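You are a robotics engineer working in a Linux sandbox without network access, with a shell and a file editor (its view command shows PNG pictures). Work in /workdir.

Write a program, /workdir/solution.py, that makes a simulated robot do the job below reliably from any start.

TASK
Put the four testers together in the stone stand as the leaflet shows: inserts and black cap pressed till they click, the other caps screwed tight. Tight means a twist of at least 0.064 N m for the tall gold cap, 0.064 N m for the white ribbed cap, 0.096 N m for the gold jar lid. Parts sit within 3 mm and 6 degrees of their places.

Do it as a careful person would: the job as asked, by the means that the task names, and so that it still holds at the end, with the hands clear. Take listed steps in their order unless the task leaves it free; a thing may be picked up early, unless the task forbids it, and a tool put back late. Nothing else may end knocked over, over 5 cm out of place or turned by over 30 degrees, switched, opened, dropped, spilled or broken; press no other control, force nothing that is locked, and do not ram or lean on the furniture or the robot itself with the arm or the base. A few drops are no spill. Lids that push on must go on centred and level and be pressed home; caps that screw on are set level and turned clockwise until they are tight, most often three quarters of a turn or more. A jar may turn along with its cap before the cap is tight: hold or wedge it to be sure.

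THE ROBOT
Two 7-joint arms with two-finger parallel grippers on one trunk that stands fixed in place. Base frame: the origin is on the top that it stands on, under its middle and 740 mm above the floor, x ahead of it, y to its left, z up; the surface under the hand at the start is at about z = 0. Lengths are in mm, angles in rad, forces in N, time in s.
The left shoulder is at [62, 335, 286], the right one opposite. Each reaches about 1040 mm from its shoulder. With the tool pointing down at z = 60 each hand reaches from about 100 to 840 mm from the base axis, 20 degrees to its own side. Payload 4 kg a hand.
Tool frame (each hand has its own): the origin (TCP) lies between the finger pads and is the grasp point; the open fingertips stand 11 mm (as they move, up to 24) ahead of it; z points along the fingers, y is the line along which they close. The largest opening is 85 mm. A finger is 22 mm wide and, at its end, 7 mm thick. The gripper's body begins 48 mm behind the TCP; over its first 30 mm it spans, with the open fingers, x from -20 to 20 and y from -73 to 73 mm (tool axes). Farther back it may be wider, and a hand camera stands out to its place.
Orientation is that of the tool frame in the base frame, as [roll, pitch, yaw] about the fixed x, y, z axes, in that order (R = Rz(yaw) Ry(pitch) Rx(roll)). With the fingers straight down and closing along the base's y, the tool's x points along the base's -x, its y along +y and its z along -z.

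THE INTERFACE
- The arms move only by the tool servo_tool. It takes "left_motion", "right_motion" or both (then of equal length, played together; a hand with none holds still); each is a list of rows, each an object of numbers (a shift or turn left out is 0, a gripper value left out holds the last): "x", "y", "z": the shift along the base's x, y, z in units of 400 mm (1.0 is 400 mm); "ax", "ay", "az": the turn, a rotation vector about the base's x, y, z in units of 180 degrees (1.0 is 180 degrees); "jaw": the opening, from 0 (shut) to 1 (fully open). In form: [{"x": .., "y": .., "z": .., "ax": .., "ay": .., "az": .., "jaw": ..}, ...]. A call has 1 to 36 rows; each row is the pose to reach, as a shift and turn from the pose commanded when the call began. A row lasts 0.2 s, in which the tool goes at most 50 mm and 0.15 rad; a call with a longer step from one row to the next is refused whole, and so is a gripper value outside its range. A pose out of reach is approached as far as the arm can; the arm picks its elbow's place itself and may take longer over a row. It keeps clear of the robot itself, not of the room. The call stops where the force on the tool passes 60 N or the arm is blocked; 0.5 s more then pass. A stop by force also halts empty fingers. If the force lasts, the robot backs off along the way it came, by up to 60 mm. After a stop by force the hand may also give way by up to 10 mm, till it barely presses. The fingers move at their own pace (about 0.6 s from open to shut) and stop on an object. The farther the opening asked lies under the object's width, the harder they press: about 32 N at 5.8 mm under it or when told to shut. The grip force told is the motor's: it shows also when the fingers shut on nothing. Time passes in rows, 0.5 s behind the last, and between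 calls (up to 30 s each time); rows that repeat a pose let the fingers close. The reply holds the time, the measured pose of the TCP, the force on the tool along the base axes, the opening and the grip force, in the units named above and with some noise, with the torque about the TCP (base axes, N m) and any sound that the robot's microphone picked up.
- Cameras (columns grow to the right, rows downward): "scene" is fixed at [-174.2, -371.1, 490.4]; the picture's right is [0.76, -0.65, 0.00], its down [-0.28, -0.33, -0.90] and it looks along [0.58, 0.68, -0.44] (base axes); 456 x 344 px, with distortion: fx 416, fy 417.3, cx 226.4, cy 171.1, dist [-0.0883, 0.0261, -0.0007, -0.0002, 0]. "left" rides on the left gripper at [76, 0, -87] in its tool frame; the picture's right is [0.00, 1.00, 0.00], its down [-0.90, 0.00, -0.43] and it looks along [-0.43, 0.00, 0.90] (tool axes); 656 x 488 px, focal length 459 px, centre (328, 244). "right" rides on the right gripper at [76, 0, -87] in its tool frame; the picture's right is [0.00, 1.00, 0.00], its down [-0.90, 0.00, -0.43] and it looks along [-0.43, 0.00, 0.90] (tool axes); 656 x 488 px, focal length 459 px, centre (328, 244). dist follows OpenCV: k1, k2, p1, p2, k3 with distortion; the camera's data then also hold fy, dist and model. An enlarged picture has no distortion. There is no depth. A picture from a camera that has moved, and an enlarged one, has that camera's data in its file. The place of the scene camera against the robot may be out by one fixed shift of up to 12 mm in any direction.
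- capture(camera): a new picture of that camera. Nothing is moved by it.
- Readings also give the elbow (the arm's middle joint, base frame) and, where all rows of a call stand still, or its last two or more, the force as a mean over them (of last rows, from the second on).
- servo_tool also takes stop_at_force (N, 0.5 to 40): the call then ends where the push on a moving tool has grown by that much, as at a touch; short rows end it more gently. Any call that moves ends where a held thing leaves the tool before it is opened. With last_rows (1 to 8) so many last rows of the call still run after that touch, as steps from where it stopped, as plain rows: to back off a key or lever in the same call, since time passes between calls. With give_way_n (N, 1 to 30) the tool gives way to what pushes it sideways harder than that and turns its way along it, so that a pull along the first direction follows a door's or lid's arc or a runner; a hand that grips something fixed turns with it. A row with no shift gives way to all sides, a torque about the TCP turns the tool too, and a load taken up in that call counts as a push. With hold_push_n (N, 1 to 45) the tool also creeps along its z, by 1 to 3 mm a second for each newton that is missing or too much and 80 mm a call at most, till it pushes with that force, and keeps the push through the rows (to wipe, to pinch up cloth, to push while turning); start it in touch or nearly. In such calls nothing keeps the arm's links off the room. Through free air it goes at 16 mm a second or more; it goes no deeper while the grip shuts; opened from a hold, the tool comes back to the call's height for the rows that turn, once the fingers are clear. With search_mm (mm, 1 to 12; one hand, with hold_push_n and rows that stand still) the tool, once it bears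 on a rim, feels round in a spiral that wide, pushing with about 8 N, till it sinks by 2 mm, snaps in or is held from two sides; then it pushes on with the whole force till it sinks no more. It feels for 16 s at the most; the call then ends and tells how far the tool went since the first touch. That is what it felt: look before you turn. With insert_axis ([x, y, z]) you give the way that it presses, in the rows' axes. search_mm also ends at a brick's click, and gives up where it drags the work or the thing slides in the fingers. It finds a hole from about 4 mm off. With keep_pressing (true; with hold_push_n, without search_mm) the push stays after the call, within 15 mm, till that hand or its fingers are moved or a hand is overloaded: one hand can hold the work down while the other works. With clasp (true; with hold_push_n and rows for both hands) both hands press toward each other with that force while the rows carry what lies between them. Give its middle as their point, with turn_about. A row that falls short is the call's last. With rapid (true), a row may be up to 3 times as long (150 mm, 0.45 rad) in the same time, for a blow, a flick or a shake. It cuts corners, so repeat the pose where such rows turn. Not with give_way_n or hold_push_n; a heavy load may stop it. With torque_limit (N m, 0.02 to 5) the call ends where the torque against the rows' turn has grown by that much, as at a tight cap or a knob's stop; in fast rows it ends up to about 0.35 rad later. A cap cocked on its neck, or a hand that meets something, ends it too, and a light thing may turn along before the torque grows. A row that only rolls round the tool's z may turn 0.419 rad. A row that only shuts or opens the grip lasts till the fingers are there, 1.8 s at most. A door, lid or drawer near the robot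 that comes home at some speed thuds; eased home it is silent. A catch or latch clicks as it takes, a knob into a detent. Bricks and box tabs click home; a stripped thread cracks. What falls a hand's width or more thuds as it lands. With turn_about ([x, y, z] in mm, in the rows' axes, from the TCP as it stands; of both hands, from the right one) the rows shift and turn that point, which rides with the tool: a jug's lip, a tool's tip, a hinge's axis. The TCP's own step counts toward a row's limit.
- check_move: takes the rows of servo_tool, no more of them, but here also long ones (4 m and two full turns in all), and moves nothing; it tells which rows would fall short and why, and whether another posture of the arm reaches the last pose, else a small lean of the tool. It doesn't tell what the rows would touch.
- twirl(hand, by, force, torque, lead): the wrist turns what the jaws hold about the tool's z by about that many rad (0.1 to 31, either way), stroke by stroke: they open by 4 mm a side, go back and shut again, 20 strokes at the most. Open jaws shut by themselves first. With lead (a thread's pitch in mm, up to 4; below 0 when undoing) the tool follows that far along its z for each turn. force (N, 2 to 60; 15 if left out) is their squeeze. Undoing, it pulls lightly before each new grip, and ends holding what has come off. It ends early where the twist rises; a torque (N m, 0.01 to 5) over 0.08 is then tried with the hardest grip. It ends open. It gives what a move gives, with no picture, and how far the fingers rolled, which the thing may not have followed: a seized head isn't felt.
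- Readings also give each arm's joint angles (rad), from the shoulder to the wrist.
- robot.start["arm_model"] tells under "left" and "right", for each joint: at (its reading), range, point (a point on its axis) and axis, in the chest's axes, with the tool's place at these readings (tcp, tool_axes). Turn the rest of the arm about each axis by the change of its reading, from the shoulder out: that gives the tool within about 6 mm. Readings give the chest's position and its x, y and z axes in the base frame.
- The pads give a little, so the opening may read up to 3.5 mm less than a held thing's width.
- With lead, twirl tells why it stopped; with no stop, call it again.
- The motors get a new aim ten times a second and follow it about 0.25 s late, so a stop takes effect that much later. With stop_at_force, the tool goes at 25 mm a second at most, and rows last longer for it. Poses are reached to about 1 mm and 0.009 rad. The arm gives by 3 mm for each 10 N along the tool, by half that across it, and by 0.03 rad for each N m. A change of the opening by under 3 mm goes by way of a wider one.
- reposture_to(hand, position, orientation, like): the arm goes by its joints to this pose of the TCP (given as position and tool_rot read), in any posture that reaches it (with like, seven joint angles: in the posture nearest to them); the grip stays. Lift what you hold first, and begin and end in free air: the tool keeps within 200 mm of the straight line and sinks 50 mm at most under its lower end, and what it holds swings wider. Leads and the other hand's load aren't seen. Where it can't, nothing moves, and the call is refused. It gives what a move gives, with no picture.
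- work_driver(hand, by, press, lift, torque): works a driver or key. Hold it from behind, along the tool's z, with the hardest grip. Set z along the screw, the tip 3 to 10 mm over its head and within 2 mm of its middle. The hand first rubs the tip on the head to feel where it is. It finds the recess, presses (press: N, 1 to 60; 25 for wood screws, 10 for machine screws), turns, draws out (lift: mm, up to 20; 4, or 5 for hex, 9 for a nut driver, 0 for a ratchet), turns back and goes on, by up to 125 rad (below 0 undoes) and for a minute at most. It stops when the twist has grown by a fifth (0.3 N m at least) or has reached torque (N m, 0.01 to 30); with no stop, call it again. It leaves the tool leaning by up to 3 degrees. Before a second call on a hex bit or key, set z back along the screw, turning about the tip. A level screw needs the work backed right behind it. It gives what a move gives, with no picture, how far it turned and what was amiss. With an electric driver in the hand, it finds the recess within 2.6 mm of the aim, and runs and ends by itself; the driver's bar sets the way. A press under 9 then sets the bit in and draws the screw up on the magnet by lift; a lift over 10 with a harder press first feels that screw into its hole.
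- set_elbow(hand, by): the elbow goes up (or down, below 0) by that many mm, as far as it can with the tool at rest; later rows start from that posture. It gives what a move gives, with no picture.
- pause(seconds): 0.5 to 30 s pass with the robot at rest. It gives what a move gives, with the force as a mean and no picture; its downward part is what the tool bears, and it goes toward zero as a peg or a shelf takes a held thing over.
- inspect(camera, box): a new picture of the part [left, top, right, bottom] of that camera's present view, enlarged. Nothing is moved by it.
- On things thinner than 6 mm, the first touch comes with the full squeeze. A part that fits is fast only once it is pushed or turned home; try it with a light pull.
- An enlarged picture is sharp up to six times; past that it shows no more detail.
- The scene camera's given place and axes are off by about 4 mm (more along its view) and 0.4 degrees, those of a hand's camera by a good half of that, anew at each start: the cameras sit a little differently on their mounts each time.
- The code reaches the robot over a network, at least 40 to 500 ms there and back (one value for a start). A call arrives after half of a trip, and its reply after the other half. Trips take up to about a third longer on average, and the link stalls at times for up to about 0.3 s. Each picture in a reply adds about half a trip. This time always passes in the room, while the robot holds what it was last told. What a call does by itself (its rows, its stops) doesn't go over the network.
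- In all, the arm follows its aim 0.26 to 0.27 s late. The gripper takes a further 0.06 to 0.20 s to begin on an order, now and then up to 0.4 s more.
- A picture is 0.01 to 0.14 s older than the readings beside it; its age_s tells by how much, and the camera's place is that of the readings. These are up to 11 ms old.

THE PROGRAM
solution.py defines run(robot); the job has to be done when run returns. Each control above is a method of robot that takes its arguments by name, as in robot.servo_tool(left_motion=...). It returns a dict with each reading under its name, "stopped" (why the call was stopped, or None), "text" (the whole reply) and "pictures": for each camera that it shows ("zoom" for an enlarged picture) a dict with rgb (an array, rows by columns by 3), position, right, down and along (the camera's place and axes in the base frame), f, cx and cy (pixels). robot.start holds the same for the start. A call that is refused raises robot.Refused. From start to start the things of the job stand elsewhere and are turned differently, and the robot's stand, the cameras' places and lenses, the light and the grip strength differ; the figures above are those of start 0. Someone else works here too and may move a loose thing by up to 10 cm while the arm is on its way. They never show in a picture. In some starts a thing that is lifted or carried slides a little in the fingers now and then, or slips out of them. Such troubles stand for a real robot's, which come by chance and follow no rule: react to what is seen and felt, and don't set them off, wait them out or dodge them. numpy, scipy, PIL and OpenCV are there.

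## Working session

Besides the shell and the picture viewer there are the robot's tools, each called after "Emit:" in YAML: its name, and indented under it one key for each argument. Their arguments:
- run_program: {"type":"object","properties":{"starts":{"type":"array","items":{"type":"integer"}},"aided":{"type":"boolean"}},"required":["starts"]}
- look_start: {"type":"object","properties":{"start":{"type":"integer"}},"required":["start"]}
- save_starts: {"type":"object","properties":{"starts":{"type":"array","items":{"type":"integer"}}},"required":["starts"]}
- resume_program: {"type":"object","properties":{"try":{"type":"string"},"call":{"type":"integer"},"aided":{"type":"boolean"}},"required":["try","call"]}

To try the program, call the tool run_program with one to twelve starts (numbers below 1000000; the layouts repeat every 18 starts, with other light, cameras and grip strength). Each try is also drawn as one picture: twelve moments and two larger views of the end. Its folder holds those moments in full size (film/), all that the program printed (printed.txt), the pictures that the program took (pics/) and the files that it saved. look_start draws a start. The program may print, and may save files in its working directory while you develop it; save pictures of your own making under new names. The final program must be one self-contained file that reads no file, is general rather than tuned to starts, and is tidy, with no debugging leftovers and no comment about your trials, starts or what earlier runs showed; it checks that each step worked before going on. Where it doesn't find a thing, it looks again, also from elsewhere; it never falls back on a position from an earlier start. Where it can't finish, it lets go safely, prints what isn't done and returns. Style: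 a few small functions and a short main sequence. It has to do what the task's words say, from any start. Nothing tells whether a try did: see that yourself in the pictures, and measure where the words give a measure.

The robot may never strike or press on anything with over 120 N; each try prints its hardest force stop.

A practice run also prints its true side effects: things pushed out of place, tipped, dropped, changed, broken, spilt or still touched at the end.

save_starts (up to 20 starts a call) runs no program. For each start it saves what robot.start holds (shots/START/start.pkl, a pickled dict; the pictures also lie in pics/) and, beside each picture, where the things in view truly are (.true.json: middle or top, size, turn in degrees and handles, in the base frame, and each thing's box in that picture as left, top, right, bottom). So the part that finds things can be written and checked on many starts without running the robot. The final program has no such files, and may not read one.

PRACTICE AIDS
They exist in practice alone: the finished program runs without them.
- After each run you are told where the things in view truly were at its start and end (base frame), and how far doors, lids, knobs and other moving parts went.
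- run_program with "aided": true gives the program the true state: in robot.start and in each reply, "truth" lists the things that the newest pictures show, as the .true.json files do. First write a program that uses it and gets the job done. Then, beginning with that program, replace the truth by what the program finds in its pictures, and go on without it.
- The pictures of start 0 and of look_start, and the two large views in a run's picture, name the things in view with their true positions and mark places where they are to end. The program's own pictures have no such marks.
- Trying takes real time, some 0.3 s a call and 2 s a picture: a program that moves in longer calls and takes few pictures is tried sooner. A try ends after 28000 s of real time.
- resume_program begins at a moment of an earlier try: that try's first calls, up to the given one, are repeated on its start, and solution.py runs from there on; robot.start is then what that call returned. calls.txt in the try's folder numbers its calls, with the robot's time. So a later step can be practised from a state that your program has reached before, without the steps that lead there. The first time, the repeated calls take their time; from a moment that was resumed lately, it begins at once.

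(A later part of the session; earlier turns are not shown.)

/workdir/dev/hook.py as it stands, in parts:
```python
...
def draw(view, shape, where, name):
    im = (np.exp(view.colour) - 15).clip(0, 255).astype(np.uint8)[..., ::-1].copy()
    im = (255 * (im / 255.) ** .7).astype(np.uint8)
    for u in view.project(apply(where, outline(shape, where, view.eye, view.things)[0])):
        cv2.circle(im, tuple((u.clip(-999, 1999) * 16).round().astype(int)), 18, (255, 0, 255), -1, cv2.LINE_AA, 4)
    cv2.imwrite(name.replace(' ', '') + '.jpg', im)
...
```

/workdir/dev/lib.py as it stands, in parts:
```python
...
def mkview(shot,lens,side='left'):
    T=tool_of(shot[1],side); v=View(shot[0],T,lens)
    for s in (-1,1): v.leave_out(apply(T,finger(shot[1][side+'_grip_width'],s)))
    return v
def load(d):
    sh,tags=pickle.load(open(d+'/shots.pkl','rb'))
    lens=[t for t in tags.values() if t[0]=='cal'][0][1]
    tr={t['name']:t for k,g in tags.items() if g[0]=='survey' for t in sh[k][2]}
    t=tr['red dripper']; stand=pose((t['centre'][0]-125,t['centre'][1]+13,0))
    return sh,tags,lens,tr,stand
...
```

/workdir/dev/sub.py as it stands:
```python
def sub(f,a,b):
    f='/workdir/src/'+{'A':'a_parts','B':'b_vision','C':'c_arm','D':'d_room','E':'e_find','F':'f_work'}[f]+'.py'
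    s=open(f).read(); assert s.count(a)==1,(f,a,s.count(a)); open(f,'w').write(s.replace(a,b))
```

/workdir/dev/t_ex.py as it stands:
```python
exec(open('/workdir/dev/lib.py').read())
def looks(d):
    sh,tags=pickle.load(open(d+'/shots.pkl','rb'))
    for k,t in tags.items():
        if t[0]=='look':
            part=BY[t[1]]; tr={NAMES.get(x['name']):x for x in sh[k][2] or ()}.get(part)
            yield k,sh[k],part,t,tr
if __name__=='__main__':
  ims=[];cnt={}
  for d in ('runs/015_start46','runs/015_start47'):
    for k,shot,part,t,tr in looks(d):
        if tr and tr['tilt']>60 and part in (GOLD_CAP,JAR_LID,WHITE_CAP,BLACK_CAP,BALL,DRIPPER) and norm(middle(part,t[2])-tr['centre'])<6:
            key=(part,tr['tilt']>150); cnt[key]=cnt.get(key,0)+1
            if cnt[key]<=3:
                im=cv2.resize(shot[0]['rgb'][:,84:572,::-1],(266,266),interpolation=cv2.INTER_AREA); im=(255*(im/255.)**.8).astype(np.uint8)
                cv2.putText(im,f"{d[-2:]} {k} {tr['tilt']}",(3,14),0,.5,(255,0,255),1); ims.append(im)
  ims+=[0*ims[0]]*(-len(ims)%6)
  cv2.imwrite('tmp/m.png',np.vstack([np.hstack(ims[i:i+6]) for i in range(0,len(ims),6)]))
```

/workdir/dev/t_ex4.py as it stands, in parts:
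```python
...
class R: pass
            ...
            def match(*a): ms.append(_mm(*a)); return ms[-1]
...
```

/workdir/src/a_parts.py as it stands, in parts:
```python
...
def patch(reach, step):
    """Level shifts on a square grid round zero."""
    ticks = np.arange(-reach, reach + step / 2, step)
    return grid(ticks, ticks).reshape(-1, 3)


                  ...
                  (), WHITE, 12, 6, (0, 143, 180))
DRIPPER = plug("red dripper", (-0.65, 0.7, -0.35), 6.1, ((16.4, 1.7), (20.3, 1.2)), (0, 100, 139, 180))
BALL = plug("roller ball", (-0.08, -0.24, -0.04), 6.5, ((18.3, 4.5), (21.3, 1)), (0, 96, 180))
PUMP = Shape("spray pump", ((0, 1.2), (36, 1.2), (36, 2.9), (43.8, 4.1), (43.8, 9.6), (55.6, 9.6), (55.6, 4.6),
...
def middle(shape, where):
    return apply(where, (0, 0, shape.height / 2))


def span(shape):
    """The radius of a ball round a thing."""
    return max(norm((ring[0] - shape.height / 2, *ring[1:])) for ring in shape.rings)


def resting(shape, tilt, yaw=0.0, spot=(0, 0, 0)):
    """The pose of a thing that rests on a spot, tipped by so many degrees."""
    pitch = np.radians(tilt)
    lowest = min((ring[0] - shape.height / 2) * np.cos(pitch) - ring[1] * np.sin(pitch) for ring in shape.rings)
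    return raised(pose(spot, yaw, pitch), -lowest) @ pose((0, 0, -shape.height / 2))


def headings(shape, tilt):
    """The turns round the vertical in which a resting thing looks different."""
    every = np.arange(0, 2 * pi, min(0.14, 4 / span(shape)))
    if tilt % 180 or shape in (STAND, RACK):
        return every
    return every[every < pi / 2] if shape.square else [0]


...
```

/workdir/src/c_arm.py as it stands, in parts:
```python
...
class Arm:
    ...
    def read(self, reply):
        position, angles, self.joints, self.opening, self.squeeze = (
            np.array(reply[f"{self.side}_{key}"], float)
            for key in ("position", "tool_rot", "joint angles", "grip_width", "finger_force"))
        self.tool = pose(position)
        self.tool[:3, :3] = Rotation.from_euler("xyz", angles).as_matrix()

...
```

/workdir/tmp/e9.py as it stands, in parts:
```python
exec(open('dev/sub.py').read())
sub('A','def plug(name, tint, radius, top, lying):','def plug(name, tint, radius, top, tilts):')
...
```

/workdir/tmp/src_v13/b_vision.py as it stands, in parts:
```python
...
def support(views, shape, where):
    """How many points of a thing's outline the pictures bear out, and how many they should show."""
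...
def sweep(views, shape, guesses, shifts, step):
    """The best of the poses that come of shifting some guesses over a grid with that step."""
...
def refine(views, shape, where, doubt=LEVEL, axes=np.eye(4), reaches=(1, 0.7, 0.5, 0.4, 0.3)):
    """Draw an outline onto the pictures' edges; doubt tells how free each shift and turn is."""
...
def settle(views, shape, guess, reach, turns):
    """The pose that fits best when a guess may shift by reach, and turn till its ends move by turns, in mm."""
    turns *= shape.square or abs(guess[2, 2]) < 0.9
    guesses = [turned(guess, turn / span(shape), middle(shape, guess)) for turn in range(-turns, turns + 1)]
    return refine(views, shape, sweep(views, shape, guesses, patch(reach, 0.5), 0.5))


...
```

```bash
cd /workdir; cat src/e_find.py src/f_work.py
```

```text
# ---------------------------------------------------------------- finding things

class Layers:
    """The edges of several views from above, laid onto level layers over the table in cells of 2 mm."""

    def __init__(self, views):
        eyes = np.array([view.eye for view in views])
        self.views, self.made, self.fields = views, {}, []
        self.corner = (eyes[:, :2] - 0.7 * eyes[:, 2:]).min(0)
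        self.size = (((eyes[:, :2] + 0.7 * eyes[:, 2:]).max(0) - self.corner) / 2).astype(int)
        for view in views:
            edges = cv2.GaussianBlur(view.edges, (0, 0), view.focal / view.eye[2]) @ (1, -1j)
            edges *= np.exp(2j * np.arctan2(view.camera[1, 0], view.camera[0, 0]))
            self.fields.append(np.dstack([edges.real, edges.imag, view.free]).astype(np.float32))

    def layer(self, x, y, z):
        """The mean edges on a layer, shifted by some cells."""
        if z not in self.made:
            total = 0
            for view, field in zip(self.views, self.fields):
                rays = view.camera[:3, :3].T @ np.c_[2 * np.eye(3, 2), np.r_[self.corner, 2 * z] - view.eye]
                warp = np.vstack([view.focal * rays[:2] + np.outer(view.centre, rays[2]), rays[2]])
                total += cv2.warpPerspective(field, warp, self.size, flags=cv2.INTER_LINEAR | cv2.WARP_INVERSE_MAP)
            mean = total.T[:2] / total.T[2].clip(min(len(self.views), 2))
            self.made[z] = np.ascontiguousarray(np.pad(mean, ((0, 0), (70, 70), (70, 70))))
        return self.made[z][:, 70 + x:, 70 + y:][:, :self.size[0], :self.size[1]]

    def likely(self, shape, tilt, floor, count):
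        """The poses, resting at a tilt on a floor, in which a thing's outline from above fits best."""
        best, best_yaw = np.zeros((2, *self.size), np.float32)
        for yaw in headings(shape, tilt):
            where, score = resting(shape, tilt, yaw, (0, 0, floor)), np.zeros_like(best)
            points, along = outline(shape, where, (0, 0, 3000), {})
            skip = len(points) // 70 + 1
            points, along = apply(where, points[::skip]), along[::skip] @ where[:2, :3].T @ (1, 1j)
            for cell, pattern in zip((points / 2).round().astype(int), -along ** 2 / len(along)):
                for edges, weight in zip(self.layer(*cell), (pattern.real, pattern.imag)):
                    cv2.scaleAdd(edges, weight, score, score)
            best_yaw[score > best], best = yaw, np.maximum(best, score)
        for _ in range(count):
            x, y = np.unravel_index(best.argmax(), best.shape)
            yield resting(shape, tilt, best_yaw[x, y], (*self.corner + (2 * x, 2 * y), floor))
            cv2.circle(best, (int(y), int(x)), 6, -1, -1)


def off_colour(room, views, shape, where):
    """By how many of its usual spreads the colour at a place differs from that of a thing."""
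    if not shape.tint:
        return 0.0
    tints = [np.median(view.tints(0.7 * apply(where, outline(shape, where, view.eye, {})[0])
                                  + 0.3 * middle(shape, where)), 0) for view in views]
    return norm((np.median(tints, 0) - room.table.tint - shape.tint) / (0.45, 0.25, 0.12))


def vacant(room, shape, where):
    """Whether a place is taken neither by another thing nor by the clutter."""
    centre = middle(shape, where)[None]
    return (room.table.gaps(centre) > -span(shape) - 8
            and all(distance(*thing, centre) > 2 for thing in room.things(shape)))


def floors_at(room, shape, point):
    """The heights at which a thing can rest under a point."""
    for base in (STAND, RACK):
        if base in room.places and distance(base, room.places[base], point * (1, 1, 0)) < 3 and shape is not base:
            return [base.height] + [IN_RACK] * (base is RACK and shape in PLUGS)
    return [0]


def sightings(room, layers, shape, tilts, floors):
    """The poses that a thing may have on the table, the stand or the rack, each with its score and the best first."""
    found = []
    for tilt, floor in product(tilts, floors):
        for where in layers.likely(shape, tilt, floor, 25):
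            centre = middle(shape, where)
            views = [view for view in layers.views if view.shows(centre[None])]
            borne = floor in floors_at(room, shape, centre)
            if views and borne and vacant(room, shape, where) and off_colour(room, views, shape, where) < 2.5:
                where = refine(views, shape, where, reaches=(3, 2, 1.5, 1))
                found.append((match(views, shape, where) - 0.12 * off_colour(room, views, shape, where), shape, where))
    return sorted(found, key=lambda sighting: -sighting[0])


def overhead(room, point, height):
    """A view of a spot on the table from above."""
    room.face((*point[:2], 0), pose((0, 0, -height), pi / 2) @ inverse(room.arm.lens))
    view = room.arm.look()
    for shape, where in ROBOT:
        view.leave_out(hull(shape, where))
    return view


def survey(room, centre, xs, ys):
    """Views from above of the spots on a grid round a centre, as far as they are in reach."""
    views = []
    for row, x in enumerate(xs):
        for y in ys[::(-1) ** row]:
            with suppress(Trouble):
                views.append(overhead(room, centre[:3, 3] + (x, y, 0), 430))
    if not views:
        raise Trouble("the hand can't look over the table")
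    return views


def calibrate(room):
    """Find how the camera sits on the hand, and the stand's exact place, from views of the pockets from four sides."""
    arm, stand, sights = room.arm, room.places[STAND], []
    centre = apply(stand, (0, 4, 40))
    outward = np.arctan2(*(centre - arm.shoulder)[1::-1])
    for yaw, height in ((-2.3, 150), (-0.75, 70), (0.8, 150), (2.35, 70)):
        room.face(centre, pose((0, 0, -height)), [outward + yaw])
        for part, y in POCKETS.items():
            point = apply(stand, (0, y, 39))
            if arm.sees(point, part.width / 2 + 4):
                mouth = pocket(part.width / 2)
                sights.append((arm.look(point, part.width / 2 + 12), Shape("pocket", mouth[:1], ((0, mouth[1]),)), y))

    def errors(x):
        rows, moved = [x[:3] / 15, x[3:6] / 1.5, x[6:] / 1000], stand @ pose((*x[6:8], 0), x[8] / 100)
        for (view, _, y), pixel in zip(sights, pixels):
            view.camera, point = view.tool @ LENS @ nudge(x[:6]), apply(moved, (0, y, 39))
            rows.append((view.project(point) - pixel) / view.scale(point))
        return np.concatenate(rows)

    for reach in (9, 2):
        pixels = []
        for view, mouth, y in sights:
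            where = sweep([view], mouth, [stand @ pose((0, y, 0))], patch(reach, 0.5), 0.5)
            pixels.append(view.project(apply(refine([view], mouth, where, (5, 5, 5, 0.01, 0.01, 5)), (0, 0, 39))))
        fit = least_squares(errors, np.zeros(9), loss="soft_l1", f_scale=0.2)
        misfit = np.median(abs(errors(fit.x)[9:]))
        lens, stand = LENS @ nudge(fit.x[:6]), stand @ pose((*fit.x[6:8], 0), fit.x[8] / 100)
    if misfit > 0.5:
        raise Trouble("the views of the stand don't agree")
    room.places[STAND], arm.lens, arm.sight_error = stand, lens, 0.0


def spot_stand(room, views):
    found = sightings(room, Layers(views), STAND, [0], [0])
    if not found or found[0][0] < 0.55:
        raise Trouble("the stand isn't in sight")
    return found[0][2]


def find_stand(room):
    """Look for the stand from high up, then from closer by, and measure its place."""
    for point in product((300, 420), (330, 80, 540)):
        with suppress(Trouble):
            roughly = spot_stand(room, [overhead(room, point, 620)])
            room.places[STAND] = spot_stand(room, [overhead(room, roughly[:3, 3], 450)])
            return calibrate(room)
    raise Trouble("the stand wasn't found")


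def find_parts(room):
    """Look over the table round the stand for the rack, the parts and the clutter."""
    views = survey(room, room.places[STAND], (-130, 10, 150), (-200, -10, 180))
    layers, around = Layers(views), patch(200, 10) + room.places[STAND][:3, 3]
    room.table.tint = np.median(np.vstack([view.tints(around)[view.shows(around)] for view in views]), 0)
    room.table.update(views, room.things())
    for shapes in ([RACK], STEP_OF):
        found = [sighting for shape in shapes
                 for sighting in sightings(room, layers, shape, shape.tilts[:1], [IN_RACK * (shape in PLUGS)])]
        for score, shape, where in sorted(found, key=lambda sighting: -sighting[0]):
            if score > 0.33 and shape not in room.places and vacant(room, shape, where):
                room.places[shape] = where
        room.table.update(views, room.things())


def close_view(room, part, where):
    view = room.arm.look(middle(part, where), span(part) + 12)
    view.things = room.places
    return view


def there(views, part, where):
    """Whether close views bear out enough of a part's outline; many of a plug's edges are faint."""
    return match(views, part, where) > (0.34 if part in PLUGS else 0.42)


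def look_at(room, part):
    """Check that a part is where it's thought to be; tell by how much that has to be corrected."""
    known = room.places[part]
    views, loose = [close_view(room, part, known)], not room.seated(part, known)
    seen = settle(views, part, known, 7 if loose else 1.5, 2)
    if not there(views, part, seen):
        raise Trouble("it isn't where it should be")
    if loose and norm(middle(part, seen) - middle(part, known)) > room.arm.sight_error:
        room.places[part] = seen
    return room.places[part] @ inverse(known)


def views_round(room, part, where):
    """Close, slanting views of a part from both its ends."""
    views, slant = [], pose(pitch=-0.3) @ pose((0, 0, -110))
    for yaw in np.arctan2(where[1, 2], where[0, 2]) + np.array([0, pi]):
        with suppress(Trouble):
            room.face(middle(part, where), slant, yaw + np.linspace(-0.9, 0.9, 7), in_sight=True)
            views.append(close_view(room, part, where))
    return views


def examine(room, part, guess):
    """Look closely whether a part rests near a place in any way, and note the pose that fits best."""
    views, centre, fits = views_round(room, part, guess), middle(part, guess), []
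    for tilt, floor in product(part.tilts, floors_at(room, part, centre)) if views else ():
        guesses = [resting(part, tilt, yaw, (*centre[:2], floor)) for yaw in headings(part, tilt)]
        fits.append(settle(views, part, sweep(views, part, guesses, patch(4 + span(part) / 3, 1.25), 1.25), 1.5, 2))
    best = max(fits, key=lambda fit: np.dot(support(views, part, fit), (1, -0.35)), default=None)
    if fits and there(views, part, best):
        room.places[part] = best


def check_stand(room):
    """Find the stand anew if it has been moved, with all that sits in it."""
    known = room.places[STAND]
    if match([overhead(room, known[:3, 3], 430)], STAND, known) < 0.45:
        moved = spot_stand(room, survey(room, known, (-80, 80), (-80, 80))) @ inverse(known)
        for part in [part for part in STEP_OF if part in room.places and room.seated(part, room.places[part])]:
            room.places[part] = moved @ room.places[part]
        room.places[STAND] = moved @ known


def suspects(room, part, views):
    """Poses apart from each other in which the views may show a part, with those on once bare table put forward."""
    room.table.update(views, room.things())
    floors, guesses = [0, STAND.height, RACK.height] + [IN_RACK] * (part in PLUGS), []
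    found = [(score + 0.2 * (room.table.gaps(middle(part, where)[None])[0] > 3), where)
             for score, _, where in sightings(room, Layers(views), part, part.tilts, floors)]
    for score, where in sorted(found, key=lambda sighting: -sighting[0]):
        if score > 0.3 and all(norm((middle(part, where) - middle(part, other))[:2]) > 10 for other in guesses):
            guesses.append(where)
    return guesses


def find(room, part):
    """Look for a part on its tester if it was there last, then round its last place, then ever farther."""
    check_stand(room)
    stand, seat = room.places[STAND], room.seat(part)
    last = room.lost.get(part, stand)
    views = views_round(room, part, seat) if room.seated(part, last) else []
    if views and there(views, part, settle(views, part, seat, 1.5, 0)):
        room.places[part] = seat
        return
    for count, area in ((3, (last, (-80, 80), (-80, 80))), (5, (stand, (-130, 10, 150), (-200, -10, 180))),
                        (8, (stand, (-170, 20, 210), (-400, -230, -60, 110, 280)))):
        for guess in suspects(room, part, survey(room, *area))[:count]:
            examine(room, part, guess)
            if part in room.places:
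                return
    raise Trouble("it's nowhere to be seen")
# ---------------------------------------------------------------- handling

def close_in(room, part, tool, opening=None):
    """Look at a part from close by and bring the open fingers round it."""
    arm = room.arm
    room.travel(tool @ BACK)
    arm.grip(opening or part.width + PLAY)
    if arm.move(look_at(room, part) @ tool, 5, stop_at_force=5):
        raise Trouble("the fingers met something")


def holding(arm, part):
    return abs(arm.opening - part.width) < 2.8


def squeeze(arm, part):
    arm.grip(0)
    if not holding(arm, part):
        raise Trouble("the fingers didn't get hold of it")


def let_go(arm):
    arm.grip(arm.opening + PLAY)
    arm.move(arm.aim @ BACK, 25)


def draw_back(arm):
    """Set down whatever a hand holds, open it and take it up."""
    with suppress(Trouble):
        if arm.squeeze > 8 and arm.opening > 2:
            arm.lower(arm.aim[2, 3], 4, 8)
            arm.grip(arm.opening + PLAY)
        arm.move(raised(arm.aim, np.clip(200 - arm.aim[2, 3], 0, 100)), 15)


def look_in_hand(arm, part, held):
    return arm.look(middle(part, arm.tool @ held), (part.height + part.width) / 2 + 8)


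def insert(arm, step, held, place):
    """Lower a part onto its tester, and feel for the way in if it stops short."""
    highest = step.rests + np.clip((step.meets - step.rests) / 2, 2, 4)
    arm.move(raised(place, step.meets - step.rests + 5) @ inverse(held), 4)
    if not arm.lower(step.meets - step.home + 16, 6, 3):
        raise Trouble("it met nothing")
    if (arm.tool @ held)[2, 3] > highest:
        arm.follow([arm.aim] * 3, hold_push_n=9, search_mm=4, insert_axis=[0, 0, -1])
    if not step.home - 5 < (arm.tool @ held)[2, 3] < highest + 0.5:
        raise Trouble("it didn't go in")


def set_aside(room, part, held, origin):
    """Set a held part down on a free spot, tipped as in a given pose, or else in that pose; tell where it is."""
    arm, standing = room.arm, pose(-footing(part, origin)) @ origin
    places = np.array([origin] + [pose(spot, yaw) @ standing for spot in room.free_spots(part, origin)
                                  for yaw in np.arange(8) * pi / 4])
    cost = room.cost(raised(places, 3) @ inverse(held), part.width + PLAY, None, 50 * np.eye(len(places))[0])
    arm.move(raised(arm.aim, 60), 10)
    room.travel(raised(places[cost.argmin()], 20) @ inverse(held))
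    arm.lower(35, 4, 3)
    return places[cost.argmin()]


def fetch_out(room, step, move):
    """Where no proper grasp fits, pinch a part anyhow and set it down in the clear."""
    arm, part = room.arm, step.part
    close_in(room, part, move.pick, gape(part))
    arm.grip(0)
    room.lose(part)
    if arm.opening > 4:
        room.lost[part] = set_aside(room, part, inverse(arm.tool) @ room.lost[part], move.place)
    let_go(arm)
    raise Trouble("no grasp fits it as it lies")


def carry(room, step, move):
    """Pick a part up and set it down at its next place; if it slides in the fingers or won't go in, set it aside."""
    arm, part, final = room.arm, step.part, room.seated(step.part, move.place)
    place = move.put @ inverse(move.pick) @ room.places[part]
    place[:3, 3] = move.place[:3, 3]
    close_in(room, part, move.pick)
    squeeze(arm, part)
    origin = room.places.pop(part)
    held = inverse(arm.tool) @ origin
    held[1, 3] -= apply(held, (0, 0, part.hold))[1]
    before = look_in_hand(arm, part, held)
    try:
        arm.move(raised(arm.aim, 60), 10)
        room.travel(raised(place, 25 + final * (step.meets - step.rests)) @ inverse(held))
        if not final:
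            arm.lower(35, 3, 3)
        elif likeness(before, look_in_hand(arm, part, held), part, before.tool @ held) < 0.2:
            place = set_aside(room, part, held, origin)
        else:
            insert(arm, step, held, place)
    except Trouble:
        if holding(arm, part):
            set_aside(room, part, held, origin)
        raise
    finally:
        room.lost[part] = arm.tool @ held
    room.places[part] = place
    let_go(arm)
    look_at(room, part)


def upper_holds(room, step):
    """The ways to hold a part on its tester with the fingers clear of the bottle."""
    return room.holds(step.part, room.places[step.part], STEP_OF[step.tester].home + step.tester.height - 5)


def press(room, step):
    """Push an insert or cap down till it clicks."""
    arm = room.arm
    tools, cost = upper_holds(room, step)
    close_in(room, step.part, tools.reshape(-1, 4, 4)[cost.argmin()])
    squeeze(arm, step.part)
    for force in (22, 12):
        if not arm.clicked:
            arm.lower(20, force, 1)
    let_go(arm)


def stroke(room, step):
    """The tool pose from which a cap can be turned farthest, and by how much."""
    tools, cost = upper_holds(room, step)
    lengths = np.arange(11)[:, None, None]
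    mean_cost = np.cumsum([np.roll(cost, -length, 1) for length in range(11)], 0) / (lengths + 1)
    length, lean, turn = np.unravel_index((lengths - mean_cost / 3).argmax(), mean_cost.shape)
    if length < 2:
        raise Trouble("there is no room to turn it")
    return tools[lean, turn], length * pi / 12


def screw(room, step):
    """Turn a cap clockwise, stroke by stroke, till the twist has stopped it twice at the same place."""
    arm, cap, axis, stops = room.arm, step.part, room.places[step.part][:3, 3], 0
    start, most = stroke(room, step)
    close_in(room, cap, start)
    while stops < 2:
        if arm.screwed > 6 * pi:
            raise Trouble("it doesn't get tight")
        squeeze(arm, cap)
        stopped = arm.follow([raised(turned(start, -angle, axis), -0.4 * angle)
                              for angle in np.linspace(0, most, int(most / 0.13) + 2)[1:]], torque_limit=step.twist)
        angle = -difference(start, arm.tool)[1][2]
        arm.screwed, stops = arm.screwed + angle, (stops + 1 if angle < 0.4 else 1) * stopped
        start = raised(start, -0.4 * angle * (arm.screwed < 3 * pi))
        arm.grip(cap.width + PLAY)
        arm.follow([turned(start, -back, axis) for back in np.linspace(angle, 0, int(abs(angle) / 0.13) + 2)[1:]])
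    arm.move(arm.aim @ BACK, 25)
    if arm.screwed < 1.5 * pi:
        raise Trouble("it jams before it's home")


def do_step(room, step):
    """Bring a part onto its tester and make it fast; after a mishap, look for it anew and go on from there."""
    part, troubles = step.part, []
    room.arm.clicked, room.arm.screwed = False, 0.0
    for _ in range(16):
        if part not in room.places:
            find(room, part)
        try:
            if not room.seated(part, room.places[part]):
                move = room.plan(part)
                with room.other_arm() if move.arm is room.idle else nullcontext():
                    (fetch_out if move.put is None else carry)(room, step, move)
            elif step.twist:
                return screw(room, step)
            elif part is step.tester or room.arm.clicked:
                return
            else:
                press(room, step)
        except Trouble as trouble:
            room.lose(part)
            for arm in (room.arm, room.idle):
                draw_back(arm)
            troubles.append(str(trouble))
            if troubles.count(str(trouble)) > 3:
                raise
    raise Trouble("it didn't get home")


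def run(robot):
    room, to_do = Room(robot), list(STEPS)
    try:
        find_stand(room)
        find_parts(room)
        for step in STEPS:
            do_step(room, step)
            to_do.remove(step)
        print("The four testers are together.")
    except Trouble as trouble:
        print(f"Stopped at the {to_do[0].part.name}: {trouble}. Not done:", ", ".join(step.part.name for step in to_do))
    for arm in (room.arm, room.idle):
        with suppress(Trouble):
            arm.park()
```

```bash
cd /workdir; cat dev/t_one.py dev/trace.py dev/hook.py dev/lib.py; ls runs/019_start58 runs/019_start58/pics | head -40; grep -n "STEP red dripper" -A60 runs/019_start58/log.txt | cut -c1-220 | head -120
```

```text
exec(open('/workdir/dev/t_ex.py').read().split("if __name__")[0])
d,name,lo,hi=sys.argv[1],sys.argv[2],int(sys.argv[3]),int(sys.argv[4]); ims=[]
sh,tags=pickle.load(open(d+'/shots.pkl','rb'))
for k,t in tags.items():
    if t[0] in('look','hand') and name in t[1] and lo<=k<=hi:
        v=mkview(sh[k],t[3],t[4]); v.things={ {**BY,'stand':STAND,'rack':RACK}[n]:w for n,w in t[5].items()}
        draw(v,BY[t[1]],t[2] if t[0]=='look' else v.tool@t[2],'tmp/x'); im=cv2.resize(cv2.imread('tmp/x.jpg')[:,84:572],(300,300),interpolation=cv2.INTER_AREA)
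        cv2.putText(im,f'{k} {t[0]}',(3,14),0,.5,(255,255,255),1); ims.append(im)
ims=ims[:15]; ims+=[0*ims[0]]*(-len(ims)%5)
cv2.imwrite(sys.argv[5] if len(sys.argv)>5 else 'tmp/m.png',np.vstack([np.hstack(ims[i:i+5]) for i in range(0,len(ims),5)]))
TAGS = {}
ROOM = []
def _wrap(name, after=None, before=None):
    f = globals()[name]
    def g(*a, **k):
        if before: before(*a)
        try: r = f(*a, **k)
        except Trouble as e:
            if not getattr(e, 'told', 0): note('TROUBLE', name, e); e.told = 1
            raise
        if after: after(r, *a)
        return r
    globals()[name] = g
def _spy(): return ROOM[0].arm.robot
def _tag(*t): 
    r = ROOM[0]; TAGS[_spy().n] = (*t, r.arm.lens, r.arm.side, {k.name: v for k, v in r.places.items()})
def _brief(part, w): return f'{middle(part, w).round(1)} tilt={np.degrees(np.arccos(w[2,2].clip(-1,1))):.0f}'
_wrap('find_stand', lambda r, room: note('STAND', show(room.places[STAND]), difference(LENS, room.arm.lens)), lambda room: ROOM.append(room))
_wrap('overhead', lambda r, room, p, h: _tag('over', h))
_wrap('sightings', lambda r, room, l, shape, tl, ways: note('SIGHT', shape.name, ' | '.join(f'{s:.2f} {_brief(shape, w)}' for s, _, w in r[:3 if len(ways) > 1 else 2])))
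_wrap('find_parts', lambda r, room: note('MISSING', [p.name for p in STEP_OF if p not in room.places], room.table.tint))
_wrap('close_view', lambda r, room, part, where: _tag('look', part.name, where))
_wrap('look_in_hand', lambda r, arm, part, held: (_tag('hand', part.name, held), note('HELD', part.name, _brief(part, arm.tool @ held), tell(arm.robot, part))))
_wrap('likeness', lambda r, *a: note(f'LIKE {r:.2f}'))
_m = match
def match(views, shape, where):
    r = _m(views, shape, where)
    if views[0].focal > 470 or (shape is STAND and STAND in ROOM[0].places): note(f'MATCH {shape.name} {r:.2f}', _brief(shape, where), tell(_spy(), shape))
    return r
_wrap('look_at', lambda r, room, part: None)
_wrap('examine', lambda r, room, part, g: note('EXAMINE', part.name, _brief(part, g), part in room.places))
_wrap('find', None, lambda room, part: (note('FIND', part.name), print('find', part.name, _spy().last['t'])))
_wrap('fetch_out', None, lambda room, step, move: (note('FETCH', step.part.name), print('fetch', step.part.name)))
_wrap('set_aside', None, lambda room, part, *a: (note('PUTBACK', part.name), print('put back', part.name, _spy().last['t'])))
_wrap('carry', None, lambda room, step, move: note('CARRY', step.part.name, room.arm.side, _brief(step.part, move.place), f'slopes {np.degrees(np.arccos(-move.pick[2,2].clip(-1,1))):.0f} {np.degrees(np.arccos(-move.put[2,2].clip(-1,1))):.0f}'))
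for _n in ('insert', 'close_in', 'squeeze', 'press', 'screw', 'calibrate', 'spot_stand'): _wrap(_n)
_wrap('do_step', lambda r, room, step: note('DONE', step.part.name, room.arm.clicked, round(room.arm.screwed, 1)), lambda room, step: note('STEP', step.part.name, _spy().last['t']))
_run = run
def run(robot):
    spy = Spy(robot)
    try: _run(spy)
    finally:
        keep = {k: v for k, v in spy.shots.items()}
        pickle.dump((keep, TAGS), open('shots.pkl', 'wb'))
_plan = Room.plan
def _p(self, part):
    try: return _plan(self, part)
    except Trouble as e:
        note('NOPLAN', part.name, _brief(part, self.places[part])); raise
Room.plan = _p
# ======== development hook
import pickle, time as _time
np.set_printoptions(precision=2, suppress=True, linewidth=200)
LOG = open('log.txt', 'w')
def note(*a):
    print(*a, file=LOG); LOG.flush()
class Spy:
    def __init__(s, robot):
        s.r, s.start, s.Refused, s.n, s.shots, s.last = robot, robot.start, robot.Refused, 0, {}, robot.start
        s.side = 'left'
    def __getattr__(s, name):
        def call(**k):
            s.n += 1
            try: r = getattr(s.r, name)(**k)
            except s.r.Refused as e:
                note(f'  #{s.n} {name} REFUSED {e}'); raise
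            if 'left_position' in r:
                s.last = r; d = k.get('hand', 'right' if 'right_motion' in k else 'left')
                extra = {a: b for a, b in k.items() if not a.endswith('motion') and a not in ('position', 'orientation', 'like', 'hand')}
                known = ('t', 'text', 'stopped', 'pictures', 'truth', 'chest position', 'chest axes')
                more = {a: b for a, b in r.items() if a not in known and not a.startswith(('left_', 'right_'))}
                note(f"  #{s.n} {d[0]} {name[:6]} {len(k.get(d+'_motion', []))} t={r['t']} p={r[d+'_position']} F={r[d+'_wrist_force']} Tz={r[d+'_wrist_torque'][2]} yaw={r[d+'_tool_rot'][2]} w={r[d+'_grip_width']} g={r[d+'_finger_force']}", extra or '', (r['stopped'] or '').replace('the force on the tool changed by as much as was asked', 'FORCE').split('; the commanded')[0][:150], {a: b for a, b in more.items() if 'allow' not in a and not a.startswith('stopped')} or '')
            else:
                s.shots[s.n] = (list(r['pictures'].values())[0], {a: b for a, b in s.last.items() if a not in ('pictures', 'text', 'truth')}, r.get('truth'))
            return r
        return call
def show(T):
    return f'{T[:3,3].round(2)} z={T[:3,2].round(3)} yaw={np.degrees(np.arctan2(T[1,0],T[0,0])):.1f}'
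def draw(view, shape, where, name):
    im = (np.exp(view.colour) - 15).clip(0, 255).astype(np.uint8)[..., ::-1].copy()
    im = (255 * (im / 255.) ** .7).astype(np.uint8)
    for u in view.project(apply(where, outline(shape, where, view.eye, view.things)[0])):
        cv2.circle(im, tuple((u.clip(-999, 1999) * 16).round().astype(int)), 18, (255, 0, 255), -1, cv2.LINE_AA, 4)
    cv2.imwrite(name.replace(' ', '') + '.jpg', im)
NAMES={'square cream jar':JAR,'square oil bottle':OIL,'square spray bottle':SPRAY,'square roll-on bottle':ROLL_ON,'inner lid':INNER_LID,'red dripper':DRIPPER,'roller ball':BALL,'spray pump':PUMP,'gold jar lid':JAR_LID,'white ribbed cap':WHITE_CAP,'black spray cap':BLACK_CAP,'tall gold cap':GOLD_CAP}
def truth(robot, since=0):
    return {t['name']: t for n, s in robot.shots.items() if n >= since for t in s[2] or ()}
def true_pose(t):
    sh = NAMES[t['name']]; x, y, z = t['centre']; yaw = np.radians(t['yaw'])
    if t['tilt'] > 60:
        return resting(sh, 90, yaw - pi / 2, (x, y, 0))
    return pose((x, y, t['foot_top_z'][0]), yaw)
def tell(robot, part):
    t = {NAMES.get(k): v for k, v in truth(robot, robot.n).items()}.get(part)
    return t and (t['centre'], t['yaw'], t['tilt'], t['foot_top_z'])
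import sys,glob,pickle,time,os
exec(''.join(open(f).read() for f in sorted(glob.glob('/workdir/src/[a-z]_*.py'))))
os.chdir('/workdir/tmp'); exec(open('/workdir/dev/hook.py').read()); os.chdir('/workdir')
BY={s.part.name:s.part for s in STEPS}
def tool_of(r,side):
    T=pose(r[side+'_position']); T[:3,:3]=Rotation.from_euler('xyz',r[side+'_tool_rot']).as_matrix(); return T
def mkview(shot,lens,side='left'):
    T=tool_of(shot[1],side); v=View(shot[0],T,lens)
    for s in (-1,1): v.leave_out(apply(T,finger(shot[1][side+'_grip_width'],s)))
    return v
def load(d):
    sh,tags=pickle.load(open(d+'/shots.pkl','rb'))
    lens=[t for t in tags.values() if t[0]=='cal'][0][1]
    tr={t['name']:t for k,g in tags.items() if g[0]=='survey' for t in sh[k][2]}
    t=tr['red dripper']; stand=pose((t['centre'][0]-125,t['centre'][1]+13,0))
    return sh,tags,lens,tr,stand
def rgb(c): return (255*((np.exp(c)-15).clip(0,255)/255.)**.8).astype(np.uint8)[...,::-1]
RUNS=sorted(glob.glob('runs/01[12]_start*'))
runs/019_start58:
calls.txt
film
film.png
log.txt
pics
printed.txt
shots.pkl
solution.py

runs/019_start58/pics:
000_left.json
000_left.png
000_right.json
000_right.png
000_scene.json
000_scene.png
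008_left.json
008_left.png
011_left.json
011_left.png
015_zoom.json
015_zoom.png
016_zoom.json
016_zoom.png
017_zoom.json
017_zoom.png
018_zoom.json
018_zoom.png
022_zoom.json
022_zoom.png
023_zoom.json
023_zoom.png
024_zoom.json
024_zoom.png
029_zoom.json
029_zoom.png
030_zoom.json
030_zoom.png
031_zoom.json
161:STEP red dripper 292.8
162-CARRY red dripper left [276.1 156.   79.1] tilt=0 slopes 0 0
163-  #149 l repost 0 t=303.0 p=[400.7, 166.9, 189.8] F=[0.6, 0.3, 0.1] Tz=0.01 yaw=1.567 w=21.7 g=0.0   
164-  #150 l servo_ 1 t=303.9 p=[400.3, 167.3, 171.4] F=[0.7, -0.2, 0.3] Tz=0.01 yaw=1.567 w=21.7 g=0.1   
165-  #151 l servo_ 1 t=304.8 p=[400.4, 167.4, 171.4] F=[-0.1, -0.1, 0.2] Tz=-0.01 yaw=1.567 w=21.7 g=0.0   
166-MATCH red dripper 0.84 [400.8 167.2  53.1] tilt=0 None
167-  #153 l servo_ 20 t=309.9 p=[400.4, 167.9, 76.9] F=[0.3, 0.8, -0.8] Tz=0.01 yaw=1.567 w=21.7 g=0.0 {'stop_at_force': 5}  
168-  #154 l servo_ 1 t=311.0 p=[400.4, 168.0, 76.8] F=[0.3, 0.0, -0.1] Tz=-0.03 yaw=1.567 w=12.1 g=29.8   
169-HELD red dripper [400.4 167.2  53.2] tilt=0 None
170-  #156 l servo_ 7 t=313.5 p=[400.2, 167.6, 136.7] F=[0.0, -0.7, 0.2] Tz=-0.01 yaw=1.567 w=12.1 g=30.0   
171-  #157 l servo_ 2 t=314.6 p=[402.1, 166.4, 193.4] F=[0.0, 0.3, 0.6] Tz=-0.03 yaw=1.565 w=12.1 g=30.2   
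172-  #158 l repost 0 t=323.8 p=[276.5, 155.4, 190.3] F=[-0.1, -0.6, -0.7] Tz=0.02 yaw=-1.571 w=12.1 g=29.4   
173-  #159 l servo_ 3 t=325.1 p=[275.1, 155.5, 133.0] F=[-0.1, 0.6, -0.8] Tz=0.0 yaw=-1.572 w=12.1 g=29.5   
174-HELD red dripper [275.1 156.3 109.4] tilt=0 None
175-LIKE 0.03
176-PUTBACK red dripper
177-  #161 l servo_ 7 t=327.7 p=[277.6, 154.7, 193.9] F=[0.8, -0.1, 0.0] Tz=-0.02 yaw=-1.571 w=12.1 g=29.4   
178-  #162 l repost 0 t=333.6 p=[356.4, 0.3, 201.4] F=[0.5, -1.2, -0.1] Tz=-0.02 yaw=0.141 w=0.0 g=24.4  stopped (left hand): the held thing left the tool {'heard': 'thud'}
179-TROUBLE set_aside the arm didn't get to its place (stopped (left hand): the held thing left the tool; the commanded pose is now the measured one)
180-  #163 l servo_ 1 t=334.5 p=[356.4, 0.7, 201.3] F=[0.0, -0.8, -0.2] Tz=0.0 yaw=0.141 w=0.0 g=24.8   
181-  #164 r servo_ 1 t=335.4 p=[240.0, -440.4, 469.9] F=[-0.4, 0.1, -0.4] Tz=0.05 yaw=0.461 w=84.9 g=0.1   
182-FIND red dripper
183-  #165 l servo_ 4 t=337.1 p=[356.8, 4.4, 317.0] F=[-0.1, -0.2, -0.6] Tz=0.01 yaw=0.141 w=0.0 g=24.7   
184-  #166 l repost 0 t=339.9 p=[243.8, 180.9, 315.8] F=[-0.4, -0.4, 1.2] Tz=-0.01 yaw=0.002 w=0.0 g=25.0   
185-MATCH stand 0.75 [276. 180.  20.] tilt=0 None
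186-  #168 l repost 0 t=342.8 p=[246.4, -67.3, 316.1] F=[0.6, 0.1, -0.9] Tz=0.03 yaw=-0.393 w=0.0 g=24.1   
187-  #170 l repost 0 t=345.3 p=[243.6, 80.9, 316.4] F=[0.5, -0.4, 0.3] Tz=0.0 yaw=0.0 w=0.0 g=24.0   
188-  #172 l repost 0 t=347.8 p=[406.2, 69.1, 315.6] F=[0.8, 0.0, -0.3] Tz=-0.02 yaw=0.391 w=0.0 g=24.2   
189-  #174 l repost 0 t=350.2 p=[403.4, -79.5, 316.2] F=[-0.1, -0.2, -0.5] Tz=0.02 yaw=0.004 w=0.0 g=24.6   
190-SIGHT red dripper 0.37 [251.7  26.9  10.1] tilt=180 | 0.36 [251.5  26.5  10.1] tilt=0 | 0.26 [250.6  28.1   8.6] tilt=139
191-  #176 l repost 0 t=363.5 p=[244.3, -4.9, 316.2] F=[-0.2, -0.4, 0.5] Tz=0.02 yaw=-1.794 w=0.0 g=24.0   
192-  #177 l servo_ 9 t=366.0 p=[243.3, -5.6, 116.0] F=[0.1, -0.4, 0.1] Tz=0.01 yaw=-1.794 w=0.0 g=24.4   
193-  #179 l servo_ 3 t=367.8 p=[243.1, -6.8, 189.9] F=[0.0, -0.1, 0.0] Tz=0.0 yaw=-1.794 w=0.0 g=24.7   
194-  #180 l repost 0 t=371.7 p=[283.8, 21.6, 190.4] F=[0.5, -0.1, -0.4] Tz=-0.02 yaw=-0.157 w=0.0 g=24.5   
195-  #181 l servo_ 3 t=373.0 p=[285.2, 19.8, 116.0] F=[0.3, 0.5, -0.2] Tz=-0.02 yaw=-0.157 w=0.0 g=24.5   
196-MATCH red dripper 0.25 [255.2  27.1  10.2] tilt=180 None
197-EXAMINE red dripper [251.7  26.9  10.1] tilt=180 False
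198-  #183 l servo_ 6 t=378.3 p=[282.1, 22.0, 319.5] F=[0.1, 0.5, -0.1] Tz=0.0 yaw=-0.157 w=0.0 g=24.4   
199-  #184 l repost 0 t=381.4 p=[134.4, 9.7, 316.0] F=[-0.6, 0.3, 0.2] Tz=0.0 yaw=-1.181 w=0.0 g=24.2   
200-  #186 l repost 0 t=383.9 p=[155.1, 162.4, 317.8] F=[0.2, -0.1, 0.3] Tz=0.02 yaw=-0.786 w=0.0 g=24.3   
201-  #188 l repost 0 t=386.9 p=[202.9, 222.4, 317.5] F=[0.2, -1.1, 0.6] Tz=-0.01 yaw=-0.791 w=0.0 g=24.3   
202-  #189 l repost 0 t=389.3 p=[220.8, 286.6, 317.5] F=[0.9, 0.0, -1.1] Tz=0.01 yaw=-0.785 w=0.0 g=24.2   
203-  #190 l servo_ 1 t=390.2 p=[221.3, 286.4, 299.5] F=[1.0, 0.4, 0.2] Tz=-0.01 yaw=-0.787 w=0.0 g=24.4   
204-  #192 l servo_ 1 t=391.7 p=[221.1, 286.4, 317.9] F=[0.6, -0.1, 0.0] Tz=-0.02 yaw=-0.787 w=0.0 g=24.2   
205-  #193 l repost 0 t=393.7 p=[298.9, 360.9, 318.0] F=[-0.5, 0.1, 1.1] Tz=0.01 yaw=0.002 w=0.0 g=23.8   
206-  #195 l repost 0 t=396.6 p=[263.2, 192.8, 317.7] F=[-0.2, -1.5, 0.2] Tz=0.02 yaw=-0.786 w=0.0 g=23.8   
207-  #196 l servo_ 1 t=397.5 p=[264.3, 193.5, 315.4] F=[0.4, 1.1, -0.1] Tz=0.02 yaw=-0.784 w=0.0 g=24.4   
208-  #198 l repost 0 t=400.1 p=[274.5, 9.4, 315.5] F=[0.1, 0.3, -0.7] Tz=0.01 yaw=-1.18 w=0.0 g=24.1   
209-  #200 l repost 0 t=402.6 p=[403.9, 3.9, 316.2] F=[0.0, 0.4, -0.3] Tz=-0.01 yaw=-0.789 w=0.0 g=24.3   
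210-  #202 l repost 0 t=405.0 p=[396.6, 183.4, 316.1] F=[-0.3, -0.1, 0.2] Tz=0.01 yaw=-0.395 w=0.0 g=24.1   
211-  #204 l repost 0 t=407.9 p=[394.1, 361.1, 316.2] F=[-0.7, 0.0, -0.4] Tz=-0.02 yaw=-0.005 w=0.0 g=24.1   
212-SIGHT red dripper 0.36 [250.9  28.4  10.2] tilt=180 | 0.32 [251.1  27.4  10.1] tilt=0 | 0.25 [249.   26.6   8.6] tilt=139
213-  #206 l repost 0 t=420.9 p=[362.7, 159.7, 316.3] F=[-0.4, -1.2, 0.1] Tz=-0.01 yaw=-1.215 w=0.0 g=23.6   
214-  #207 l repost 0 t=423.6 p=[228.0, 5.4, 316.6] F=[0.5, -0.8, 0.2] Tz=-0.01 yaw=-2.358 w=0.0 g=24.0   
215-  #208 l servo_ 9 t=426.2 p=[228.9, 5.2, 114.8] F=[0.4, -0.4, 0.3] Tz=0.0 yaw=-2.356 w=0.0 g=24.2   
216-  #210 l servo_ 3 t=427.9 p=[226.4, 5.2, 191.2] F=[0.3, 0.0, -0.3] Tz=-0.04 yaw=-2.357 w=0.0 g=24.1   
217-  #211 l repost 0 t=431.4 p=[268.3, 0.9, 190.0] F=[-0.5, 0.7, 0.5] Tz=0.01 yaw=-1.023 w=0.0 g=24.9   
218-  #212 l servo_ 3 t=432.7 p=[267.7, 1.3, 114.7] F=[-0.4, 1.1, -0.2] Tz=0.0 yaw=-1.023 w=0.0 g=24.1   
219-MATCH red dripper 0.23 [248.3  24.3  10.2] tilt=0 None
220-EXAMINE red dripper [250.9  28.4  10.2] tilt=180 False
221-  #214 l servo_ 6 t=437.6 p=[267.1, 1.2, 307.5] F=[-0.8, 0.8, -0.2] Tz=0.01 yaw=-1.025 w=0.0 g=24.3   
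```

```bash
cd /workdir; export OMP_NUM_THREADS=1; python dev/t_one.py runs/019_start58 dripper 150 400; cat dev/t_ex.py | head -30
```

```text
exec(open('/workdir/dev/lib.py').read())
def looks(d):
    sh,tags=pickle.load(open(d+'/shots.pkl','rb'))
    for k,t in tags.items():
        if t[0]=='look':
            part=BY[t[1]]; tr={NAMES.get(x['name']):x for x in sh[k][2] or ()}.get(part)
            yield k,sh[k],part,t,tr
if __name__=='__main__':
  ims=[];cnt={}
  for d in ('runs/015_start46','runs/015_start47'):
    for k,shot,part,t,tr in looks(d):
        if tr and tr['tilt']>60 and part in (GOLD_CAP,JAR_LID,WHITE_CAP,BLACK_CAP,BALL,DRIPPER) and norm(middle(part,t[2])-tr['centre'])<6:
            key=(part,tr['tilt']>150); cnt[key]=cnt.get(key,0)+1
            if cnt[key]<=3:
                im=cv2.resize(shot[0]['rgb'][:,84:572,::-1],(266,266),interpolation=cv2.INTER_AREA); im=(255*(im/255.)**.8).astype(np.uint8)
                cv2.putText(im,f"{d[-2:]} {k} {tr['tilt']}",(3,14),0,.5,(255,0,255),1); ims.append(im)
  ims+=[0*ims[0]]*(-len(ims)%6)
  cv2.imwrite('tmp/m.png',np.vstack([np.hstack(ims[i:i+6]) for i in range(0,len(ims),6)]))
```

View /workdir/tmp/m.png

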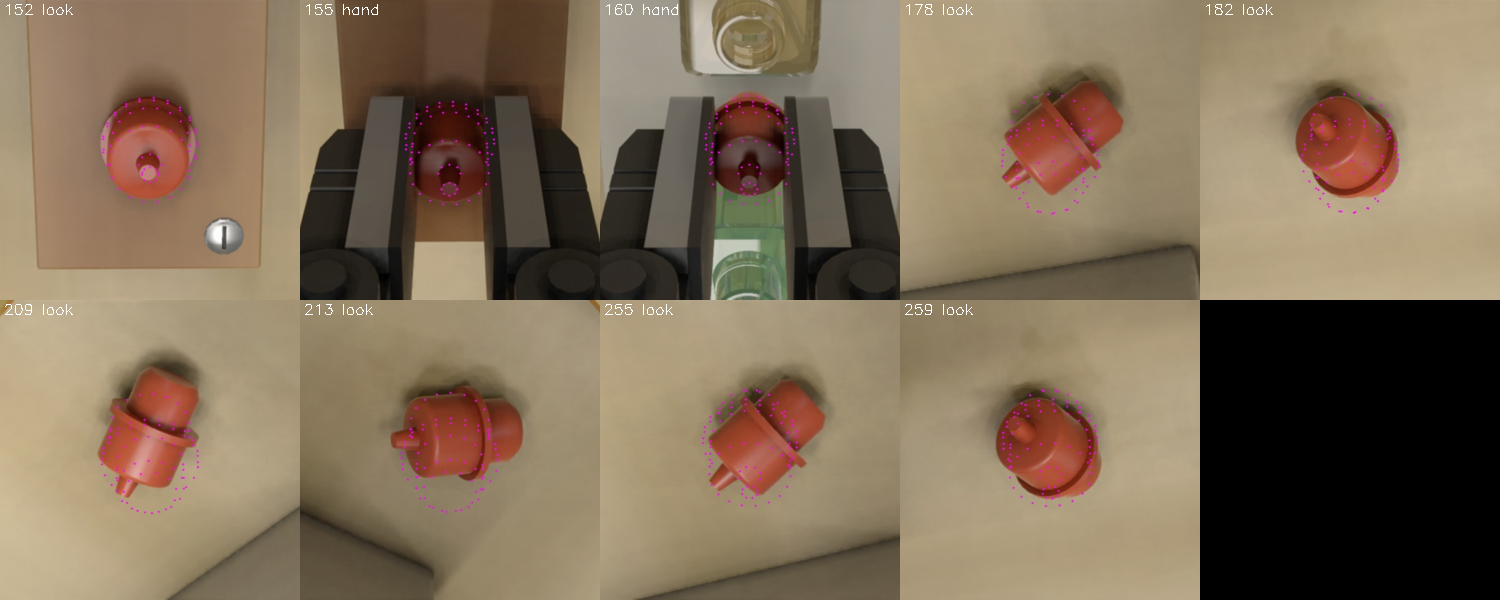

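```bash
cd /workdir; export OMP_NUM_THREADS=1; cat dev/sub.py; cat dev/t_ex4.py; python - <<'E'
exec(open('dev/sub.py').read())
sub('A','(0, 100, 139, 180))','(0, 68, 100, 139, 180))')
sub('A','(0, 96, 180))','(0, 68, 96, 180))')
E
cat > dev/t_ex5.py <<'E'
exec(open('/workdir/dev/lib.py').read())
d='runs/019_start58'
sh,tags=pickle.load(open(d+'/shots.pkl','rb'))
ims=[]
for ks in ((178,182),(209,213),(255,259)):
    views=[]
    for k in ks:
        t=tags[k]; v=mkview(sh[k],t[3],t[4]); views.append(v)
    part=DRIPPER; centre=middle(part,t[2]); fits=[]
    for tilt in part.tilts:
        guesses = [resting(part, tilt, yaw, (*centre[:2], 0)) for yaw in headings(part, tilt)]
        f=settle(views, part, sweep(views, part, guesses, patch(4 + span(part) / 3, 1.25), 1.25), 1.5, 2)
        fits.append(f); print(tilt, round(match(views,part,f),2), round(np.dot(support(views, part, f), (1, -0.35)),1), middle(part,f))
    best = max(fits, key=lambda fit: np.dot(support(views, part, fit), (1, -0.35)))
    free=refine(views,part,best,(5,5,5,5,5,5)); print('free',np.degrees(np.arccos(free[2,2])),middle(part,free),match(views,part,free))
    for v in views:
        draw(v,part,best,'tmp/x'); ims.append(cv2.resize(cv2.imread('tmp/x.jpg')[:,84:572],(400,400),interpolation=cv2.INTER_AREA))
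cv2.imwrite('tmp/m.png',np.vstack([np.hstack(ims[i:i+3]) for i in (0,3)]))
E
python dev/t_ex5.py
```

```text
def sub(f,a,b):
    f='/workdir/src/'+{'A':'a_parts','B':'b_vision','C':'c_arm','D':'d_room','E':'e_find','F':'f_work'}[f]+'.py'
    s=open(f).read(); assert s.count(a)==1,(f,a,s.count(a)); open(f,'w').write(s.replace(a,b))
exec(open('/workdir/dev/t_ex.py').read().split("if __name__")[0])
class R: pass
for d in sorted(glob.glob('runs/01[56]_start*')):
    L=list(looks(d))
    for (k,shot,part,t,tr),(k2,shot2,part2,t2,tr2) in zip(L,L[1:]):
        if (part in PLUGS or part is JAR or part is PUMP) and part is part2 and k2-k<=5 and np.allclose(t[2],t2[2]) and tr and not (part is INNER_LID and k>400):
            views=[mkview(s,t[3],t[4]) for s in (shot,shot2)]
            r=R(); r.places={ {**BY,'stand':STAND,'rack':RACK}[n]:w for n,w in t[5].items() if n!=part.name}
            for v in views: v.things=r.places
            views_round=lambda *a: views
            ms=[]; _mm=match
            def match(*a): ms.append(_mm(*a)); return ms[-1]
            t0=time.time(); examine(r,part,t[2]); match=_mm
            w=r.places.get(part); off=norm(middle(part,t[2])-tr['centre'])
            if off<25 or w is not None or ms[-1]>0.3: print(d[-2:],k,part.name,f'guess off {off:.0f} m={ms[-1]:.2f}', None if w is None else (round(norm(middle(part,w)-tr['centre']),1),round(np.degrees(np.arccos(w[2,2].clip(-1,1))))),tr['tilt'],f'{time.time()-t0:.1f}s')
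0 0.21 -23.8 [254.46  28.49  10.15]
68 0.7 47.2 [250.57  27.61   7.91]
100 0.23 -17.7 [246.41  26.22   7.08]
139 0.23 -19.7 [250.34  25.08   8.64]
180 0.25 -16.9 [255.19  27.1   10.15]
free 67.24675446226048 [250.61  27.64   7.85] 0.7167209105065447
0 0.23 -19.7 [248.26  24.26  10.15]
68 0.48 19.8 [250.52  27.52   7.91]
100 0.21 -22.5 [252.29  28.98   7.08]
139 0.21 -22.3 [242.96  24.45   8.64]
180 0.12 -38.1 [253.34  22.04  10.15]
free 67.3329988725227 [250.79  27.63   7.46] 0.6131329702790109
0 0.21 -24.9 [254.39  28.18  10.15]
68 0.65 44.3 [250.69  27.38   7.91]
100 0.22 -20.9 [248.24  26.43   7.08]
139 0.25 -16.8 [251.99  27.25   8.64]
180 0.24 -17.6 [255.32  26.6   10.15]
free 67.00412981894331 [250.72  27.39   7.77] 0.7250372853603922
```

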